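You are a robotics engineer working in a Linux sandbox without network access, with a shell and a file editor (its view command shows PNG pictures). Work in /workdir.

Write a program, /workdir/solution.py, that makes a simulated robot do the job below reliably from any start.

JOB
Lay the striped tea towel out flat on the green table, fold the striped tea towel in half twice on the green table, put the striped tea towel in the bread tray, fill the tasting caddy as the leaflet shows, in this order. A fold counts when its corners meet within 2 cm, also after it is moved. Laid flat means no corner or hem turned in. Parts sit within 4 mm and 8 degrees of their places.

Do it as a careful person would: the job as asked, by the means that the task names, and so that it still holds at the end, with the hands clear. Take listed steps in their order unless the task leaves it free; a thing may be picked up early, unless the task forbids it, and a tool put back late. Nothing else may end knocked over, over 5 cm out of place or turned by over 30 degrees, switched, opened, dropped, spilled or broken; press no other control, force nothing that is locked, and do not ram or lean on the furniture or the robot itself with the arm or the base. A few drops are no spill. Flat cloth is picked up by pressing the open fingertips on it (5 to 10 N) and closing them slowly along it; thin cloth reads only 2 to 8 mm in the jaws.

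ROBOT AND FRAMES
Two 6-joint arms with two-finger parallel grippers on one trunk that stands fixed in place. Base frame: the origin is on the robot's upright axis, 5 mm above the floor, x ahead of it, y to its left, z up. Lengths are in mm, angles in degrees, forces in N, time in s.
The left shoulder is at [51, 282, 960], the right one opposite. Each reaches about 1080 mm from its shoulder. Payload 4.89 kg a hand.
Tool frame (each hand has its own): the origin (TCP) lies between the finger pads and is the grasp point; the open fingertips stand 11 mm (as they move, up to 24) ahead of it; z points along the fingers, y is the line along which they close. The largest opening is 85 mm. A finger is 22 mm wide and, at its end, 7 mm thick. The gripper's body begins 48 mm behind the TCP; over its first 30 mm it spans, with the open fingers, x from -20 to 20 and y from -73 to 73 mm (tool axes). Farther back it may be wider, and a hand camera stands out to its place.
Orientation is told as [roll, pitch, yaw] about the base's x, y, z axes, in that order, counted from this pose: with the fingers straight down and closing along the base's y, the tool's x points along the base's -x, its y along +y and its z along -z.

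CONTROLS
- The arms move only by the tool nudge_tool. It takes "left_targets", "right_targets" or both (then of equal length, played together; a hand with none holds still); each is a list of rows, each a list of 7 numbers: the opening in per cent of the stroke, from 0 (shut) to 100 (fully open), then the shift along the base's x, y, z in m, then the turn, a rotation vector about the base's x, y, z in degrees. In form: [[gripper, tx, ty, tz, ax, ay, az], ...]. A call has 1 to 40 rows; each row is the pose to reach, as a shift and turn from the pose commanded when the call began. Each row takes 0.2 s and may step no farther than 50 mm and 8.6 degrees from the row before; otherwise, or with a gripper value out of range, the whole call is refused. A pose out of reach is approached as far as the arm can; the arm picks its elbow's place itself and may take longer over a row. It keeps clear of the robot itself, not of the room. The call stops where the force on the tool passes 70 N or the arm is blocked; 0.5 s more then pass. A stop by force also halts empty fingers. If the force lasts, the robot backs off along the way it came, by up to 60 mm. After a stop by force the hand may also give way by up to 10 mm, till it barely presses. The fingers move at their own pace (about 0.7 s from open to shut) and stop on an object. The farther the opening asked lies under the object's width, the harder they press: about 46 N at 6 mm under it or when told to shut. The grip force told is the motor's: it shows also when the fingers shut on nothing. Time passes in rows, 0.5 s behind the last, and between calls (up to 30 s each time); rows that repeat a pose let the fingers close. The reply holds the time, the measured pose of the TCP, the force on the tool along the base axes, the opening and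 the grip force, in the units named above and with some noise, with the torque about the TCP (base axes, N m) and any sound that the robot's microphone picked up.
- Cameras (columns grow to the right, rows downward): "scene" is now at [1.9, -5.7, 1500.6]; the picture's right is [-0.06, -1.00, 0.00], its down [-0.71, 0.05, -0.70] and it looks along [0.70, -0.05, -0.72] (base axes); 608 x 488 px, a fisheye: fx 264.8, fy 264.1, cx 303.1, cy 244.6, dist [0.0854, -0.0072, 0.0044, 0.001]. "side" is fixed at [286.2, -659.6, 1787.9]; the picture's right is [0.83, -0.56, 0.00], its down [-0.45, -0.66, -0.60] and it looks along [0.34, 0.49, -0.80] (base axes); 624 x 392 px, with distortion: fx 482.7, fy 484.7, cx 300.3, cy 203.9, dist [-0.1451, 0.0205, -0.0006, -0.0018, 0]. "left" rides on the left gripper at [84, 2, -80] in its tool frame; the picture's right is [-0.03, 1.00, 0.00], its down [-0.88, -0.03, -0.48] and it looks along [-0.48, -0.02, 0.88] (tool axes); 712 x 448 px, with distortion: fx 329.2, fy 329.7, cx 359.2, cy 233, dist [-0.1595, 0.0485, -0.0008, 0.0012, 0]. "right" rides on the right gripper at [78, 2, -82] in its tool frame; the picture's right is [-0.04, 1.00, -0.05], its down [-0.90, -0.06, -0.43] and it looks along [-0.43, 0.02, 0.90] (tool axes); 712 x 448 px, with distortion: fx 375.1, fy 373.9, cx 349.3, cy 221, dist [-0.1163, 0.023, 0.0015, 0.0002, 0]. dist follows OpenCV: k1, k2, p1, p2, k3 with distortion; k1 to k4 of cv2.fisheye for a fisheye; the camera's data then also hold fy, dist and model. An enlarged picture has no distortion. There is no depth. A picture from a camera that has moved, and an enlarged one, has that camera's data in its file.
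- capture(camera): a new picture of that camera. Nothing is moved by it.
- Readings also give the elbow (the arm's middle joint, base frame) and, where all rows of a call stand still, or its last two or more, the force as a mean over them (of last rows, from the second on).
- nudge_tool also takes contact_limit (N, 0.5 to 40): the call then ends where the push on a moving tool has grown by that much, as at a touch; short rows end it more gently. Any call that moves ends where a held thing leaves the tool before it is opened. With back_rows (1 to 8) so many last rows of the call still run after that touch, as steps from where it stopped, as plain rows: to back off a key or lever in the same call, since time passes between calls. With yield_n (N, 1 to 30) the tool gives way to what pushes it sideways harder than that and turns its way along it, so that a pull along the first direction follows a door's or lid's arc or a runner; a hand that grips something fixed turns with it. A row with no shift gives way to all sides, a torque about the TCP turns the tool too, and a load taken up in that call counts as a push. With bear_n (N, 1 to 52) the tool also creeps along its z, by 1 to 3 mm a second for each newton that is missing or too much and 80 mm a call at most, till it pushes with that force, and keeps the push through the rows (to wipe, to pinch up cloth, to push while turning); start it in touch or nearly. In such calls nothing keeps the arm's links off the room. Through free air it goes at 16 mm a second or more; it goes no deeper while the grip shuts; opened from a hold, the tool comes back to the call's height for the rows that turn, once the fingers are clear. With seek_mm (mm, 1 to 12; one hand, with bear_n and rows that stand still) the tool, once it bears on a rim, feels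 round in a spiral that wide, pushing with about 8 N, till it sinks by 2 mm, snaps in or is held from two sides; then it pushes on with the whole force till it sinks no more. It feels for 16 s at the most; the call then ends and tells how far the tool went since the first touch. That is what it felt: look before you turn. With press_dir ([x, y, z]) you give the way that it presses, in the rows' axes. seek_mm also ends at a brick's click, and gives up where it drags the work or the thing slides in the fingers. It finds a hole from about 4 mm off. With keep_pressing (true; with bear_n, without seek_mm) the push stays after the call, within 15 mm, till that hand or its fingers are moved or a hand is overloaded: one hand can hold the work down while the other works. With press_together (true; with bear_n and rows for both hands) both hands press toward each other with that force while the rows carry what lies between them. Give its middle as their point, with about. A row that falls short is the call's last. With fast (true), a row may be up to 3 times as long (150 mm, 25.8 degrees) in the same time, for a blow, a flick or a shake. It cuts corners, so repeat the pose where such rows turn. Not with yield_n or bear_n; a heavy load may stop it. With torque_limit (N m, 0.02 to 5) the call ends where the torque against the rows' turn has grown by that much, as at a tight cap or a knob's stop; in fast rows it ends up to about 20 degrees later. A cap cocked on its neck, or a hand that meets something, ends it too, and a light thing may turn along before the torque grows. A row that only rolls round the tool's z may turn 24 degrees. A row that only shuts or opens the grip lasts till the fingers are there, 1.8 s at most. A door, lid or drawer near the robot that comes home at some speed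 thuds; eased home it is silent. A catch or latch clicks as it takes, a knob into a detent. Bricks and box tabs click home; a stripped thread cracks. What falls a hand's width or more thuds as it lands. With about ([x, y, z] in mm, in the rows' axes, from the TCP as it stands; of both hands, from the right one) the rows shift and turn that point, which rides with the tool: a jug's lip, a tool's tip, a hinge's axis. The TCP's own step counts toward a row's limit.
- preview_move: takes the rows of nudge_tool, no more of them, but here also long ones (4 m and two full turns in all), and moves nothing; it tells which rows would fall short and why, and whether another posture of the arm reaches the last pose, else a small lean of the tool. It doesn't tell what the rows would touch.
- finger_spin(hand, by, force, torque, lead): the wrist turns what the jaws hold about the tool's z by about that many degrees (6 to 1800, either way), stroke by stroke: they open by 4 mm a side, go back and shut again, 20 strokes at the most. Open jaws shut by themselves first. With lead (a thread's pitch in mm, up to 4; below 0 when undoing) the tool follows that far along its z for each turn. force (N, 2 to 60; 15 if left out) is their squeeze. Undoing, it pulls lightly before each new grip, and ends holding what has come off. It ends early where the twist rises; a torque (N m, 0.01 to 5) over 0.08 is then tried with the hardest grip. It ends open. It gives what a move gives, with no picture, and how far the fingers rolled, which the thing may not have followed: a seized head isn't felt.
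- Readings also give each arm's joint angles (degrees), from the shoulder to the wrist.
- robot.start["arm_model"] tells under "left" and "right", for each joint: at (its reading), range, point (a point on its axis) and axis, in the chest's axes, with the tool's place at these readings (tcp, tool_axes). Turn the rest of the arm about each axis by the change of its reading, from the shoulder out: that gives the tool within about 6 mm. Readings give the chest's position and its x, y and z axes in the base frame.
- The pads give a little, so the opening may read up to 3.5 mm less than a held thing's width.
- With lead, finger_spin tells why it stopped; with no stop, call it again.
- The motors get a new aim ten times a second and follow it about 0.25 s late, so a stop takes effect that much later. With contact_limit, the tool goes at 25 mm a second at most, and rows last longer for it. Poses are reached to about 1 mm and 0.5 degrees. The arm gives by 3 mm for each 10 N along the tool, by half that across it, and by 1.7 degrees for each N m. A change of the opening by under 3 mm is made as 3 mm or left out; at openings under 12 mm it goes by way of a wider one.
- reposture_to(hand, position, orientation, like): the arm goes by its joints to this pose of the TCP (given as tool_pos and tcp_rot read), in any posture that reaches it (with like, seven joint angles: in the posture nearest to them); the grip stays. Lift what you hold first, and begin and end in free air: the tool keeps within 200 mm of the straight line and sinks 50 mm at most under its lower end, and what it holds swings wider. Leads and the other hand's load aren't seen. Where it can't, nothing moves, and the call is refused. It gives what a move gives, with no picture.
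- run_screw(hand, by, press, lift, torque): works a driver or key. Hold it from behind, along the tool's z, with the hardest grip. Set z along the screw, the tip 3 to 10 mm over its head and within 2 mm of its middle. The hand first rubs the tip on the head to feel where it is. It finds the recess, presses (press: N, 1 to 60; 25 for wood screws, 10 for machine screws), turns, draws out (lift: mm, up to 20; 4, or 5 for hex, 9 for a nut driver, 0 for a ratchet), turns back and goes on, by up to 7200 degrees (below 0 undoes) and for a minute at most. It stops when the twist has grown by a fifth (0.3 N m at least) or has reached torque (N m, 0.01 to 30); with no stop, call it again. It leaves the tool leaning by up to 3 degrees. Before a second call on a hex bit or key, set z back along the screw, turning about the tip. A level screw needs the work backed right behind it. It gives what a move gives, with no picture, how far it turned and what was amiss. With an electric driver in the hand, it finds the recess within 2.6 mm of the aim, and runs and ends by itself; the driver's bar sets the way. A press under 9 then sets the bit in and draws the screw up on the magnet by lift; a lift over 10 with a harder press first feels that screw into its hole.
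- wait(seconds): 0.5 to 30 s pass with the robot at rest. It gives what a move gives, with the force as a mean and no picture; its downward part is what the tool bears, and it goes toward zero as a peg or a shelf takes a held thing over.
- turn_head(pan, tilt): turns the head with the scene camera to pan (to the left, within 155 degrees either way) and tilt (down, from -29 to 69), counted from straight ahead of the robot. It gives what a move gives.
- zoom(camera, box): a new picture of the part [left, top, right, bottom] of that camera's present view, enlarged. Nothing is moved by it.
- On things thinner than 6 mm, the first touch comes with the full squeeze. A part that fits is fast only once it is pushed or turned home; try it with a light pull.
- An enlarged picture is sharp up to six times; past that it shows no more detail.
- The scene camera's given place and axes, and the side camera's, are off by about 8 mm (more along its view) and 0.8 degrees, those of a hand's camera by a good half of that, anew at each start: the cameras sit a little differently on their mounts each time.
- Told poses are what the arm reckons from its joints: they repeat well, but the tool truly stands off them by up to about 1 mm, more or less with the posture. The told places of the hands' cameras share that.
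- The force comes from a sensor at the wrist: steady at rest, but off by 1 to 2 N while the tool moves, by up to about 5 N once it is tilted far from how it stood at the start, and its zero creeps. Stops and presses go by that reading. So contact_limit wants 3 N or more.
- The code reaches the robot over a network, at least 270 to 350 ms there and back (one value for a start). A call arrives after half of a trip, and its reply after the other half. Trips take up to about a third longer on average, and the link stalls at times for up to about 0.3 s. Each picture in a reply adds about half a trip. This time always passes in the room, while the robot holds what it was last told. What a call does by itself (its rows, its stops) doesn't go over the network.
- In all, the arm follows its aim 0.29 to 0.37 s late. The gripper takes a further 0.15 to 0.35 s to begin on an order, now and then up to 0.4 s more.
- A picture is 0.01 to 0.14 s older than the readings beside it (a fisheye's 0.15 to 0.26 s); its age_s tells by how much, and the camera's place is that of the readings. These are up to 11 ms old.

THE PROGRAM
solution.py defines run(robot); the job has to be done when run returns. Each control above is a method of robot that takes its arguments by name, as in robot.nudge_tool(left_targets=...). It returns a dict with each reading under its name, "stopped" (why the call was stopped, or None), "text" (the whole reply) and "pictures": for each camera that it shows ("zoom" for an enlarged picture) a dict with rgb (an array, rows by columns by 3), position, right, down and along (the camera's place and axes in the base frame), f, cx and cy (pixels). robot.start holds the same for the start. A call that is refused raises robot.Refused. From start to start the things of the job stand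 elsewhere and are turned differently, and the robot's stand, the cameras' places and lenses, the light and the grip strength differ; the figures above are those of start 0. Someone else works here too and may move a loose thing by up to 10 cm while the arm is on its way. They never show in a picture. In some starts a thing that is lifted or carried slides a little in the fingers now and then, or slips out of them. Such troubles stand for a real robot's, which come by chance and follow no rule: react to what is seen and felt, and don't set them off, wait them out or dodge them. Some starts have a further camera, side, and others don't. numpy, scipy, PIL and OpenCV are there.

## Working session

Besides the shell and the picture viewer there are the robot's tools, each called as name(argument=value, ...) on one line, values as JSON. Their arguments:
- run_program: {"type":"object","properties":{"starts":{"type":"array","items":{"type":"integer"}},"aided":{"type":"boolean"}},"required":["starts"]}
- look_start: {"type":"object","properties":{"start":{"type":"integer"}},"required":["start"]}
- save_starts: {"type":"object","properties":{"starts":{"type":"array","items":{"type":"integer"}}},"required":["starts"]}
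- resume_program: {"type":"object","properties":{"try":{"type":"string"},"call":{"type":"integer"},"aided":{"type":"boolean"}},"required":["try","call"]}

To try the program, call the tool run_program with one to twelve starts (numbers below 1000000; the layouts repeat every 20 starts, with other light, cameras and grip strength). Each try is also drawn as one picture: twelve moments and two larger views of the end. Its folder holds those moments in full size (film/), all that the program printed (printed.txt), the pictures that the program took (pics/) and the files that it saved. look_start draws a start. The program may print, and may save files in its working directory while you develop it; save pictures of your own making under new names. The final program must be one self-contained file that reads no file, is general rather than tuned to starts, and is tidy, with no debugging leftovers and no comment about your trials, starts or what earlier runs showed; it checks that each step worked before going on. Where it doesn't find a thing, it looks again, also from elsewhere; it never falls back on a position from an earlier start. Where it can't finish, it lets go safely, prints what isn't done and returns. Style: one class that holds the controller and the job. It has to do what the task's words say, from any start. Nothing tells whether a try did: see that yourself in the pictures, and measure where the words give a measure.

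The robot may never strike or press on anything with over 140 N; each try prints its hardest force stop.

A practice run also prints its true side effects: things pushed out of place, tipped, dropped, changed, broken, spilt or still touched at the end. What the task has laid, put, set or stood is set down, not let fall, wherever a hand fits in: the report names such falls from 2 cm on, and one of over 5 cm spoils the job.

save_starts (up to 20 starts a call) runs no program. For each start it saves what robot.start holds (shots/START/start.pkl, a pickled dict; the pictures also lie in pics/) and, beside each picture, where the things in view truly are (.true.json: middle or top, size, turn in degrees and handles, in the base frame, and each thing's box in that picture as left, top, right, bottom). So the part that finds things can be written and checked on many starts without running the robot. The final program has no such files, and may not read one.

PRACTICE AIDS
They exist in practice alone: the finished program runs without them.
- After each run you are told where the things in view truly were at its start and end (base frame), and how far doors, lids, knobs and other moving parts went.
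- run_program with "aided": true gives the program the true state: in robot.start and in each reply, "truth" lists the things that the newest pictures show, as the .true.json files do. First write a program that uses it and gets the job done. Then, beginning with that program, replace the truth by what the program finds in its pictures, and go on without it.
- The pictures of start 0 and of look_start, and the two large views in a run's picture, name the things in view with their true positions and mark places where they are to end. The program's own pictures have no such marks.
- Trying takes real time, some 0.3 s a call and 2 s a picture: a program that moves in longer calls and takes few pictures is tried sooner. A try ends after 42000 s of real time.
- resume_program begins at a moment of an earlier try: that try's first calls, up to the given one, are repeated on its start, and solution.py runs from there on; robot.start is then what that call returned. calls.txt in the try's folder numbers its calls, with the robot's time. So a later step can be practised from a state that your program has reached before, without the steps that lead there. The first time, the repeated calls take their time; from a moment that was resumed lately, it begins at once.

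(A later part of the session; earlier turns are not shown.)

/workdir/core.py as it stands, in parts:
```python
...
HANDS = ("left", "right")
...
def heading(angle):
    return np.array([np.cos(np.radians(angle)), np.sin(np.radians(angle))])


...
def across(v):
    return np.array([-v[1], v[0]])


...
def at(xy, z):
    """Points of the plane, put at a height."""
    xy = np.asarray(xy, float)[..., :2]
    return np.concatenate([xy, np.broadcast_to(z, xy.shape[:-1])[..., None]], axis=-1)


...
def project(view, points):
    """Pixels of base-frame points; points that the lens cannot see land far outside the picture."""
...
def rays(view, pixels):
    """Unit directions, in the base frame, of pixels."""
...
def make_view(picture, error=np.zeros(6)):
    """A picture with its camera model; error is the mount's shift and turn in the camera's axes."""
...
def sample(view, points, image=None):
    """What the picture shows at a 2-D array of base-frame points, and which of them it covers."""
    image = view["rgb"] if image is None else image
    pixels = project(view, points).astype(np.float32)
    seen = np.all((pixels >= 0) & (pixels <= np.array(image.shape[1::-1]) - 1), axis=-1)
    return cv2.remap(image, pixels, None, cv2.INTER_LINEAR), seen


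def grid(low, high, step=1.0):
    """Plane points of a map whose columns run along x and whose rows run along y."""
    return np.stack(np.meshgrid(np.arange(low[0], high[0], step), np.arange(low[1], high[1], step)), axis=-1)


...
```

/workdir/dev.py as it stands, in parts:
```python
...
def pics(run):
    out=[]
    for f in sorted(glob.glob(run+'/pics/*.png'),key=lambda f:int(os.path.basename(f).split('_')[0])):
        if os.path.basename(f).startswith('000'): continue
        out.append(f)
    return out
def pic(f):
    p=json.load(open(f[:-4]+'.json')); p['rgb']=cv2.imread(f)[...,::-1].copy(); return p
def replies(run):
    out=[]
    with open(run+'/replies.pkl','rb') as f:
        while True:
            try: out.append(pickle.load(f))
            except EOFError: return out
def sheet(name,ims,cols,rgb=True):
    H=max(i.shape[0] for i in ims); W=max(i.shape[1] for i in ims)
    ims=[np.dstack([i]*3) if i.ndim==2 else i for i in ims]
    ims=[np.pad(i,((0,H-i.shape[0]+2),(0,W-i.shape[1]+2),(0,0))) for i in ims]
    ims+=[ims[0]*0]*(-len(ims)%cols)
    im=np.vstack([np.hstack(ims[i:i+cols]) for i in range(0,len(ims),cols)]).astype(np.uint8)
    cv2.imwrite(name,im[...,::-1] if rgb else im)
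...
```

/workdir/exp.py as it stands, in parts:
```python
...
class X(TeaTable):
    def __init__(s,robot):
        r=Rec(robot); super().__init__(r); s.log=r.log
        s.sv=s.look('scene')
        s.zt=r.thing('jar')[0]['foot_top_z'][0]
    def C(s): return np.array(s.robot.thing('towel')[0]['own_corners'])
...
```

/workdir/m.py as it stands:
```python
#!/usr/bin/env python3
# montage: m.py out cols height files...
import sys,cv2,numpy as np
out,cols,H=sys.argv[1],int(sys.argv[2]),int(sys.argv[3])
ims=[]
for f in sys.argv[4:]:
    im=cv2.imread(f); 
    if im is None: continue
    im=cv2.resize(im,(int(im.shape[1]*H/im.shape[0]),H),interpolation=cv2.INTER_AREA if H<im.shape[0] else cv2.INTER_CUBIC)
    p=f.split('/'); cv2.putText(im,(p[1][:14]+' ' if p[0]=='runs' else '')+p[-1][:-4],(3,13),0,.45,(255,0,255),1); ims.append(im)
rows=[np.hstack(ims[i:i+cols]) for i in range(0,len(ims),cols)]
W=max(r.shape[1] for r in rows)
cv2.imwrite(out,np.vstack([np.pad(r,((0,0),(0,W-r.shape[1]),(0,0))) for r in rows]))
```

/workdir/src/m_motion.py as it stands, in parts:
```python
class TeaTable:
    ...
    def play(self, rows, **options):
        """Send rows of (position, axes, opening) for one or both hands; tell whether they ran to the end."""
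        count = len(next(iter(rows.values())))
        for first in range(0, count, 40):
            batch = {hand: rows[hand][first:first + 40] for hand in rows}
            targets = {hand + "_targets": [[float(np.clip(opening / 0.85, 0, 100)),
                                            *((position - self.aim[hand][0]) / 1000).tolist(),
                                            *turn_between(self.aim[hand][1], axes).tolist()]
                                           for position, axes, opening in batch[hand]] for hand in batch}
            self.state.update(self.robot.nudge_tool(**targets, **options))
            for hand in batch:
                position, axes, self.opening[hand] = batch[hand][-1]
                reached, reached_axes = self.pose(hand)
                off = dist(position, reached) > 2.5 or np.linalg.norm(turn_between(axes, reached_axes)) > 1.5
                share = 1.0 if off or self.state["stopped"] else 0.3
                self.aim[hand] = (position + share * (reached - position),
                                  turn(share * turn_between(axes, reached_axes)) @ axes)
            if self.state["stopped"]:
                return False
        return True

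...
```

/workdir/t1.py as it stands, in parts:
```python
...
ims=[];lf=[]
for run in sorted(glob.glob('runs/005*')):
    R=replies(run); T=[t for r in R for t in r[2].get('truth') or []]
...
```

run_program(starts=[10,13,19], aided=true)

```text
start 10: the program ran to its end; ended at 88 s after 29 calls; force stops 0; side effects: none; picture: runs/006_start10/film.png
truly, at the start (base frame, mm): striped tea towel middle [790.0, -7.0, 759.0], its own corners [[894.0, -24.0, 739.0], [862.0, -93.0, 739.0], [637.0, -25.0, 739.0], [741.0, 52.0, 760.0]], 21% lying open; green table top [874.0, 30.0, 738.0], turned -93.0 degrees; bread tray top [880.0, 292.0, 743.0], turned -99.0 degrees; strawberry jam jar middle [619.0, -113.0, 759.0], turned 172.0 degrees; spoon pot middle [924.0, -352.0, 761.0], turned 155.0 degrees; marmalade jar middle [664.0, -339.0, 759.0], turned 163.0 degrees; spoon pot middle [911.0, -229.0, 761.0], turned -173.0 degrees; blueberry jam jar middle [938.0, -106.0, 759.0], turned -179.0 degrees; spoon pot middle [622.0, -213.0, 761.0], turned -159.0 degrees; tasting caddy middle [797.0, -301.0, 749.0], turned -80.0 degrees; bread tray middle [880.0, 292.0, 753.0], turned -99.0 degrees; cocoa mini bagel middle [761.0, -499.0, 750.0], turned -81.0 degrees; plain mini bagel middle [662.0, -508.0, 750.0], turned -130.0 degrees; dowel middle [867.0, -522.0, 815.0], turned -171.0 degrees; dowel middle [878.0, -571.0, 815.0], turned -171.0 degrees; plain mini bagel middle [748.0, -579.0, 750.0], turned 168.0 degrees
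truly, at the end (base frame, mm): striped tea towel middle [871.0, 136.0, 754.0], its own corners [[1019.0, 82.0, 739.0], [942.0, 84.0, 745.0], [686.0, 121.0, 765.0], [779.0, 92.0, 739.0]], 26% lying open; green table top [874.0, 30.0, 738.0], turned -93.0 degrees; bread tray top [880.0, 292.0, 743.0], turned -99.0 degrees; strawberry jam jar middle [619.0, -113.0, 759.0], turned 172.0 degrees; spoon pot middle [924.0, -352.0, 761.0], turned 155.0 degrees; marmalade jar middle [664.0, -339.0, 759.0], turned 163.0 degrees; spoon pot middle [911.0, -229.0, 761.0], turned -173.0 degrees; blueberry jam jar middle [984.0, -166.0, 759.0], turned 171.0 degrees; spoon pot middle [622.0, -213.0, 761.0], turned -159.0 degrees; plain mini bagel middle [662.0, -508.0, 750.0], turned -130.0 degrees; green tea mini bagel middle [626.0, -587.0, 750.0], turned 96.0 degrees; cocoa mini bagel middle [761.0, -499.0, 750.0], turned -81.0 degrees; plain mini bagel middle [748.0, -579.0, 750.0], turned 168.0 degrees; dowel middle [867.0, -522.0, 815.0], turned -171.0 degrees; dowel middle [878.0, -571.0, 815.0], turned -171.0 degrees; tasting caddy middle [797.0, -301.0, 749.0], turned -80.0 degrees

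start 13: the program ran to its end; ended at 75 s after 29 calls; force stops 0; side effects: none; picture: runs/006_start13/film.png
truly, at the start (base frame, mm): striped tea towel middle [786.0, 7.0, 769.0], its own corners [[880.0, -36.0, 749.0], [854.0, 19.0, 763.0], [639.0, -32.0, 749.0], [732.0, 43.0, 785.0]], 19% lying open; green table top [880.0, 29.0, 748.0], turned -91.0 degrees; bread tray top [806.0, 307.0, 753.0], turned -109.0 degrees; strawberry jam jar middle [671.0, -154.0, 769.0], turned 174.0 degrees; spoon pot middle [862.0, -173.0, 772.0], turned 146.0 degrees; marmalade jar middle [699.0, -250.0, 769.0], turned -173.0 degrees; spoon pot middle [938.0, -207.0, 772.0], turned -143.0 degrees; blueberry jam jar middle [638.0, -338.0, 769.0], turned 167.0 degrees; spoon pot middle [941.0, -350.0, 772.0], turned 153.0 degrees; plain mini bagel middle [632.0, -477.0, 760.0], turned -136.0 degrees; tasting caddy middle [821.0, -314.0, 759.0], turned -80.0 degrees; dowel middle [849.0, -500.0, 824.0], turned -172.0 degrees; cocoa mini bagel middle [722.0, -546.0, 760.0], turned -43.0 degrees; green tea mini bagel middle [644.0, -569.0, 760.0], turned 26.0 degrees; dowel middle [856.0, -548.0, 824.0], turned -172.0 degrees; bread tray middle [806.0, 307.0, 764.0], turned -109.0 degrees
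truly, at the end (base frame, mm): striped tea towel middle [856.0, 131.0, 761.0], its own corners [[937.0, 126.0, 753.0], [860.0, 99.0, 761.0], [681.0, 188.0, 759.0], [730.0, 82.0, 752.0]], 26% lying open; green table top [880.0, 29.0, 748.0], turned -91.0 degrees; bread tray top [806.0, 307.0, 753.0], turned -109.0 degrees; strawberry jam jar middle [671.0, -154.0, 769.0], turned 174.0 degrees; spoon pot middle [862.0, -173.0, 772.0], turned 146.0 degrees; marmalade jar middle [699.0, -250.0, 769.0], turned -173.0 degrees; spoon pot middle [938.0, -207.0, 772.0], turned -143.0 degrees; blueberry jam jar middle [638.0, -338.0, 769.0], turned 167.0 degrees; spoon pot middle [941.0, -350.0, 772.0], turned 153.0 degrees; plain mini bagel middle [632.0, -477.0, 760.0], turned -136.0 degrees; green tea mini bagel middle [644.0, -569.0, 760.0], turned 26.0 degrees; cocoa mini bagel middle [722.0, -546.0, 760.0], turned -43.0 degrees; dowel middle [849.0, -500.0, 824.0], turned -172.0 degrees; dowel middle [856.0, -548.0, 824.0], turned -172.0 degrees; plain mini bagel middle [727.0, -627.0, 760.0], turned -180.0 degrees; dowel middle [862.0, -595.0, 824.0], turned -172.0 degrees

start 19: the program ran to its end; ended at 106 s after 29 calls; force stops 0; side effects: none; picture: runs/006_start19/film.png
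truly, at the start (base frame, mm): striped tea towel middle [780.0, 21.0, 757.0], its own corners [[863.0, 33.0, 755.0], [838.0, 64.0, 759.0], [640.0, -31.0, 735.0], [763.0, 55.0, 753.0]], 18% lying open; green table top [881.0, 33.0, 734.0], turned -90.0 degrees; bread tray top [883.0, 256.0, 740.0], turned -110.0 degrees; strawberry jam jar middle [925.0, -302.0, 755.0], turned 150.0 degrees; spoon pot middle [652.0, -252.0, 757.0], turned -173.0 degrees; marmalade jar middle [919.0, -116.0, 755.0], turned -145.0 degrees; spoon pot middle [677.0, -338.0, 757.0], turned -153.0 degrees; blueberry jam jar middle [960.0, -224.0, 755.0], turned 166.0 degrees; spoon pot middle [769.0, -141.0, 757.0], turned 175.0 degrees; plain mini bagel middle [693.0, -472.0, 746.0], turned -113.0 degrees; cocoa mini bagel middle [772.0, -503.0, 746.0], turned -28.0 degrees; tasting caddy middle [823.0, -301.0, 745.0], turned -108.0 degrees; green tea mini bagel middle [649.0, -575.0, 746.0], turned 54.0 degrees; dowel middle [906.0, -494.0, 809.0], turned -170.0 degrees; dowel middle [914.0, -541.0, 809.0], turned -170.0 degrees; plain mini bagel middle [804.0, -587.0, 746.0], turned 141.0 degrees
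truly, at the end (base frame, mm): striped tea towel middle [849.0, 220.0, 761.0], its own corners [[881.0, 94.0, 735.0], [777.0, 172.0, 735.0], [990.0, 315.0, 754.0], [856.0, 203.0, 771.0]], 27% lying open; green table top [881.0, 33.0, 734.0], turned -90.0 degrees; bread tray top [898.0, 277.0, 740.0], turned -97.0 degrees; strawberry jam jar middle [925.0, -302.0, 755.0], turned 150.0 degrees; spoon pot middle [652.0, -252.0, 757.0], turned -173.0 degrees; marmalade jar middle [919.0, -116.0, 755.0], turned -145.0 degrees; spoon pot middle [677.0, -338.0, 757.0], turned -153.0 degrees; blueberry jam jar middle [960.0, -224.0, 755.0], turned 166.0 degrees; spoon pot middle [769.0, -141.0, 757.0], turned 175.0 degrees; plain mini bagel middle [693.0, -472.0, 746.0], turned -113.0 degrees; green tea mini bagel middle [649.0, -575.0, 746.0], turned 54.0 degrees; cocoa mini bagel middle [772.0, -503.0, 746.0], turned -28.0 degrees; bread tray middle [898.0, 277.0, 750.0], turned -97.0 degrees; dowel middle [906.0, -494.0, 809.0], turned -170.0 degrees; plain mini bagel middle [804.0, -587.0, 746.0], turned 141.0 degrees; collar middle [677.0, -692.0, 742.0], turned 156.0 degrees
```

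```bash
cd /workdir && cut -c1-200 runs/006_start19/log.txt | sed 's/nudge_tool//; s/\([0-9]\{2,\}\)\.[0-9]/\1/g; s/t=None//; s/, /,/g' | tail -n +5; grep -h bear runs/006_start1[03]/log.txt | cut -c1-130; ./m.py v/a.png 6 330 runs/006_start1[039]/pics/*zoom.png
```

```text
#5  t=7.8 real=8 L[10] [663,-22,769] [0,0,20] F[-0.2,0.2,0.4] g40 
#6  t=17 real=46 L[15] [663,-22,761] [0,0,20] F[0.6,0.9,7.8] g2.7 {'bear_n': 7}
#7  t=21 real=64 L[17] [671,47,1253] [0,-55,-20] F[0.8,0.4,-2.4] g2.3 
#8  t=25 real=78 L[12] [881,87,1026] [0,-55,-20] F[0.4,0.9,-0.9] g2.3 
#9 zoom  real=80 scene pic2 TRUE [[840,8,735],[893,87,735],[883,65,981],[921,-6,935]] open 0.12 top 1044
#10  t=29 real=98 R[16] [866,8.3,814] [0,-5,0] F[0.2,0.1,0.7] g40  TXT right hand out of reach,approached as far as the arm can: row 15 (row 15: the arm would meet the other a
#11  t=31 real=104 R[15] [866,7.6,813] [0,-5,0] F[0.0,0.3,0.6] g40 {'bear_n': 7} TXT right hand out of reach,approached as far as the arm can: row 1 (row 1: the arm would meet
#12  t=33 real=116 L[8] [788,234,1059] [0,-30,-20] F[0.5,0.3,-1.0] g2.3 R[8] [748,-153,1059] [0,-30,20] F[1.2,0.2,0.2] g0.0 
#13  t=35 real=121 L[2] [728,255,1039] [0,-30,-20] F[0.6,0.6,-1.1] g2.3 R[2] [728,-172,1038] [0,-30,20] F[0.8,0.1,0.3] g0.0 
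#14 zoom  real=124 scene pic3 TRUE [[846,71,735],[795,154,751],[721,234,981],[830,203,938]] open 0.17 top 1049
#15  t=38 real=136 L[8] [849,255,860] [0,-30,-20] F[0.0,0.8,-1.4] g2.3 R[8] [848,-172,859] [0,-30,20] F[0.4,-0.1,0.5] g0.0 
#16 zoom  real=139 scene pic4 TRUE [[845,73,735],[796,154,746],[827,239,836],[817,190,773]] open 0.23 top 869
#17  t=41 real=146 L[1] [849,255,860] [0,-30,-20] F[0.4,0.9,-0.8] g40 
#18  t=44 real=149 L[11] [559,449,1050] [0,0,0] F[0.1,0.1,-0.4] g40 
#19 zoom  real=150 scene pic5 TRUE [[845,73,735],[796,155,745],[971,278,758],[820,192,773]] open 0.27 top 814
#20  t=46 real=152 R[3] [848,-178,859] [0,-40,40] F[0.9,-0.6,-0.6] g0.0 
#21  t=50 real=162 L[13] [824,154,770] [0,0,0] F[-0.6,0.7,4.2] g41 
#22  t=89 real=419 L[15] [824,153,764] [0,0,0] F[-0.1,-0.5,7.1] g33 {'bear_n': 7}
#23  t=90 real=431 L[16] [785,118,860] [0,-15,0] F[0.0,0.4,-0.8] g33 R[16] [817,-143,909] [1,-35,19] F[0.8,-0.3,-0.2] g0.0  STOP stopped in row 4 (left hand): the
#24 zoom  real=432 scene pic6 TRUE [[836,67,735],[784,144,737],[980,255,754],[827,172,771]] open 0.26 top 811
#25  t=99 real=445 L[31] [950,141,767] [0,-25,0] F[0.0,0.4,-0.8] g32 R[31] [950,-59,768] [0,-25,0] F[0.3,0.1,0.2] g0.0 
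#26 zoom  real=446 scene pic7 TRUE [[869,77,735],[783,163,735],[994,289,754],[852,188,771]] open 0.27 top 811
#27  t=101 real=452 L[1] [950,141,767] [0,-25,0] F[0.1,0.1,-0.5] g39 R[1] [950,-59,768] [0,-25,0] F[0.2,0.1,0.2] g39 
#28  t=105 real=457 L[15] [760,100,1054] [0,0,-90] F[0.2,0.3,-0.9] g85 R[15] [599,-449,1049] [0,0,0] F[-0.3,0.0,1.1] g85 
#29 capture  real=458 left pic8 TRUE [[881,94,735],[777,172,735],[990,315,754],[856,203,771]] open 0.27 top 811
#6 nudge_tool t=17.6 real=42 L[15] [662.5, -21.9, 766.1] [0, 0, 7] F[0.5, 1.0, 7.8] g3.1 {'bear_n': 7}
#11 nudge_tool t=45.9 real=162 R[15] [832.8, -43.7, 764.7] [0, 0, 0] F[1.3, 1.9, 6.6] g0.0 {'bear_n': 7}
#22 nudge_tool t=70.9 real=253 L[15] [779.7, 94.8, 766.3] [0, 0, 0] F[-1.8, 0.2, 8.3] g3.1 {'bear_n': 7}
#6 nudge_tool t=16.7 real=41 L[15] [663.7, -26.5, 775.8] [0, 0, 15] F[0.6, 0.5, 6.6] g2.8 {'bear_n': 7}
#11 nudge_tool t=29.8 real=94 R[15] [873.3, -7.3, 868.0] [0, -10, 0] F[-0.9, 0.6, 0.3] g40.3 {'bear_n': 7} TXT right hand out of r
#22 nudge_tool t=58.5 real=206 L[15] [844.6, 100.9, 777.1] [0, 0, 0] F[0.1, 0.9, 7.3] g4.5 {'bear_n': 7}
```

View /workdir/v/a.png

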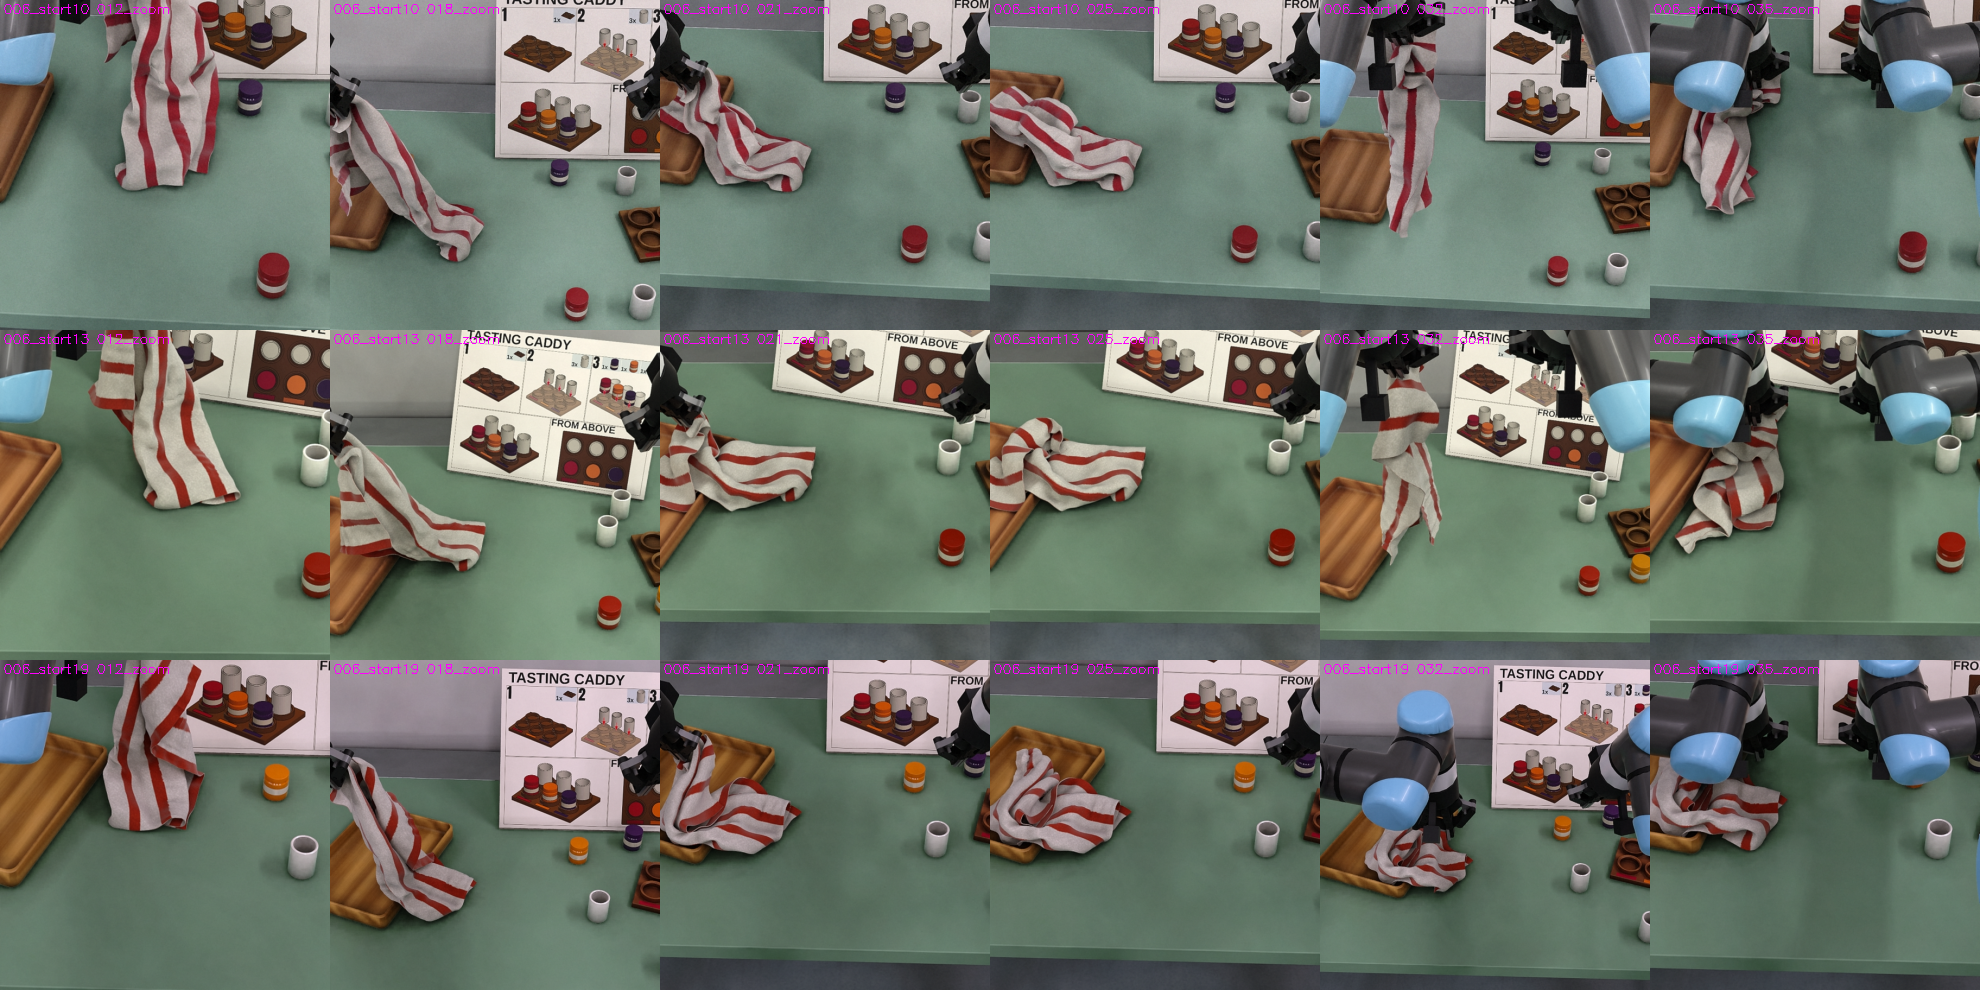

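```bash
cd /workdir && cat > src/b_calib.py <<'E'


def meet(origin_a, rays_a, origin_b, rays_b):
    """Where pairs of rays pass closest, and by how much they miss each other."""
    normal = np.cross(rays_a, rays_b)
    size = np.maximum(np.linalg.norm(normal, axis=-1, keepdims=True), 1e-6)
    between = origin_b - origin_a
    miss = np.sum(between * normal / size, axis=-1, keepdims=True)
    along = np.sum(np.cross(between, rays_b) * normal, axis=-1, keepdims=True) / size ** 2
    return origin_a + along * rays_a + miss * normal / size / 2, miss[..., 0]


def on_plane(view, pixels, height):
    directions = rays(view, pixels)
    return (view["origin"] + directions * (height - view["origin"][2]) / directions[:, 2:])[:, :2]


def landmarks(view, height):
    """Pixels and descriptors of marks in a picture, taken from above so that all views of them agree."""
    middle = on_plane(view, view["centre"], height)[0]
    low, step = middle - 380, 0.7
    image, seen = sample(view, at(grid(low, middle + 380, step), height))
    grey = cv2.cvtColor(image, cv2.COLOR_RGB2GRAY)
    sift = cv2.SIFT_create(2500, contrastThreshold=0.008)
    keys = {key.pt: key for key in sift.detect(grey, cv2.erode(seen.astype(np.uint8), np.ones((15, 15))))}
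    keys, descriptors = sift.compute(grey, [cv2.KeyPoint(*k.pt, k.size, 0, k.response, k.octave) for k in keys.values()])
    return project(view, at(low + step * np.array([key.pt for key in keys]), height)), descriptors


def calibrate(shots, height):
    """Mount errors that make the rays to common marks meet, and those marks; shots are (camera, picture)."""
    cameras = sorted({camera for camera, _ in shots})
    views = [make_view(picture) for _, picture in shots]
    marks = [landmarks(view, height) for view in views]
    pairs = []
    for a, b in itertools.combinations(range(len(shots)), 2):
        found = [(m.queryIdx, m.trainIdx) for m, n in cv2.BFMatcher().knnMatch(marks[a][1], marks[b][1], k=2)
                 if m.distance < 0.75 * n.distance]
        if len(found) >= 5:
            ray_a, ray_b = (rays(views[i], marks[i][0][np.array(found)[:, k]]) for k, i in enumerate((a, b)))
            points, miss = meet(views[a]["origin"], ray_a, views[b]["origin"], ray_b)
            good = (abs(miss) < 25) & (abs(points[:, 2] - height) < 150)
            pairs.append((a, ray_a[good] @ views[a]["axes"].T, b, ray_b[good] @ views[b]["axes"].T))

    def crossings(errors):
        moved = [make_view(picture, errors.reshape(-1, 6)[cameras.index(camera)]) for camera, picture in shots]
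        met = [meet(moved[a]["origin"], ray_a @ moved[a]["axes"], moved[b]["origin"], ray_b @ moved[b]["axes"])
               for a, ray_a, b, ray_b in pairs]
        return np.concatenate([m[0] for m in met]), np.concatenate([m[1] for m in met])

    spread = np.tile([5.0, 5.0, 7.0, 0.6, 0.6, 0.6], len(cameras))
    errors = np.zeros(len(spread))
    for scale in (5.0, 1.0, 0.4):
        errors = optimize.least_squares(lambda e: np.r_[crossings(e)[1], 0.4 * e / spread], errors,
                                        loss="cauchy", f_scale=scale, x_scale=spread).x
    points, miss = crossings(errors)
    return dict(zip(cameras, errors.reshape(-1, 6))), points[abs(miss) < 0.7]
E
python3 dev.py; cat > t2.py <<'E'
from core import *; from dev import *
np.set_printoptions(precision=2,suppress=True,linewidth=200)
out={}
for run in sorted(glob.glob('runs/005*')):
    R=replies(run); T=[t for r in R for t in r[2].get('truth') or []]
    zt=[t for t in T if 'jar' in t['name']][0]['foot_top_z'][0]
    P=[pic(f) for f in pics(run)[3:]]; t=time.time()
    S=[(HANDS[i%2],p) for i,p in enumerate(P)]
    m,pts=calibrate(S,750)
    z=pts[:,2]; g=np.arange(650,850,.25); dens=np.exp(-.5*((z[:,None]-g)/1.)**2).sum(0)
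    print(run[-2:],m['left'],m['right'],len(pts),'dz',g[dens.argmax()]-zt,np.percentile(z,[5,15])-zt,round(time.time()-t,1))
    out[run]=(m,zt)
pickle.dump(out,open('cal5.pkl','wb'))
E
python3 t2.py
```

```text
21 [ 1.41  5.01  6.91 -0.65  0.   -0.16] [-1.98  4.44  2.84  0.07  0.23  0.07] 904 dz 18.0 [0.48 6.21] 4.9
24 [ 2.76  0.6   2.95  0.29 -0.43  0.57] [ 0.75  0.12 -4.09  0.63  0.21  0.28] 636 dz 11.75 [1.74 9.09] 3.8
25 [-4.43 -3.26  0.32  0.44 -0.1  -0.01] [-3.51  0.96 -2.44  0.32 -0.3   0.53] 750 dz 22.25 [1.18 8.87] 4.6
26 [-2.06 -0.4  -7.61 -0.14  0.02 -0.07] [ 1.03  1.53  2.63  0.13 -0.37  0.45] 1003 dz 7.25 [0.42 5.11] 4.5
27 [ -0.76  -3.33 -10.94  -0.12   0.28   0.32] [ 2.92  0.36  4.66 -0.04  0.02  0.46] 965 dz 19.0 [1.53 8.18] 4.3
28 [ 2.85 -1.63  7.45  0.15  0.16  0.18] [ 0.74 -2.54  0.64  0.27 -0.21 -0.05] 513 dz 15.0 [1.37 8.18] 4.2
29 [ 0.81 -1.06  2.45 -0.23 -0.28  0.4 ] [ 2.42  3.6  -3.97  0.09 -0.41 -0.33] 884 dz 21.25 [-0.59  6.76] 4.7
31 [-2.29  1.74  9.95  0.53  0.3  -0.26] [ 1.87  0.83  7.7  -0.19  0.    0.28] 851 dz 21.5 [ 2.16 11.53] 4.4
34 [ 1.21 -1.01  4.17  0.22 -0.3   0.12] [ 0.43 -4.78  7.47  0.25  0.3  -0.73] 861 dz 20.25 [2.19 9.01] 5.0
35 [ 0.31  0.82  0.85  0.25  0.2  -0.47] [ 2.79 -5.42  6.92  0.55 -0.16  0.01] 722 dz 12.25 [0.03 7.79] 4.4
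37 [ 2.13  0.74  7.19  0.04 -0.14  0.25] [ 3.38 -0.08 -0.67 -0.32  0.7   0.04] 801 dz 11.25 [0.9  7.05] 3.7
38 [-2.47  0.27  7.14  0.38  0.64  0.35] [-1.55 -7.2   1.51  0.14 -0.04 -0.01] 740 dz 22.0 [0.94 7.86] 4.8
```

```bash
cd /workdir && cat > t3.py <<'E'
from core import *; from dev import *
cal=pickle.load(open('cal5.pkl','rb')); ims=[]
for run in ['runs/005_start24','runs/005_start26','runs/005_start31']:
    m,zt=cal[run]; R=replies(run); T=[t for r in R for t in r[2].get('truth') or []]
    c=[t for t in T if 'caddy' in t['name']][0]; print(c)
    for k in (8,12):
        v=make_view(pic(pics(run)[k]),m['right']); s=c['size'][0]/175
        g=grid((-100,-75),(100,75),1/3)*s; u=heading(c['yaw'])
        im,_=sample(v,at(np.array(c['centre'][:2])+g[...,:1]*u+g[...,1:]*across(u),zt+c['size'][2]))
        cv2.drawMarker(im,(300,225),(0,255,255),0,10); ims.append(im)
sheet('v/a.png',ims[::2]+ims[1::2],3)
E
python3 t3.py
```

```text
{'name': 'tasting caddy', 'centre': [796.0, -338.0, 752.0], 'size': [191.0, 136.0, 24.0], 'yaw': -96.0, 'tilt': 0, 'foot_top_z': [740.0, 764.0]}
{'name': 'tasting caddy', 'centre': [814.0, -287.0, 747.0], 'size': [166.0, 119.0, 21.0], 'yaw': -89.0, 'tilt': 0, 'foot_top_z': [737.0, 757.0]}
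{'name': 'tasting caddy', 'centre': [840.0, -165.0, 750.0], 'size': [179.0, 128.0, 22.0], 'yaw': -91.0, 'tilt': 0, 'foot_top_z': [739.0, 761.0]}
```

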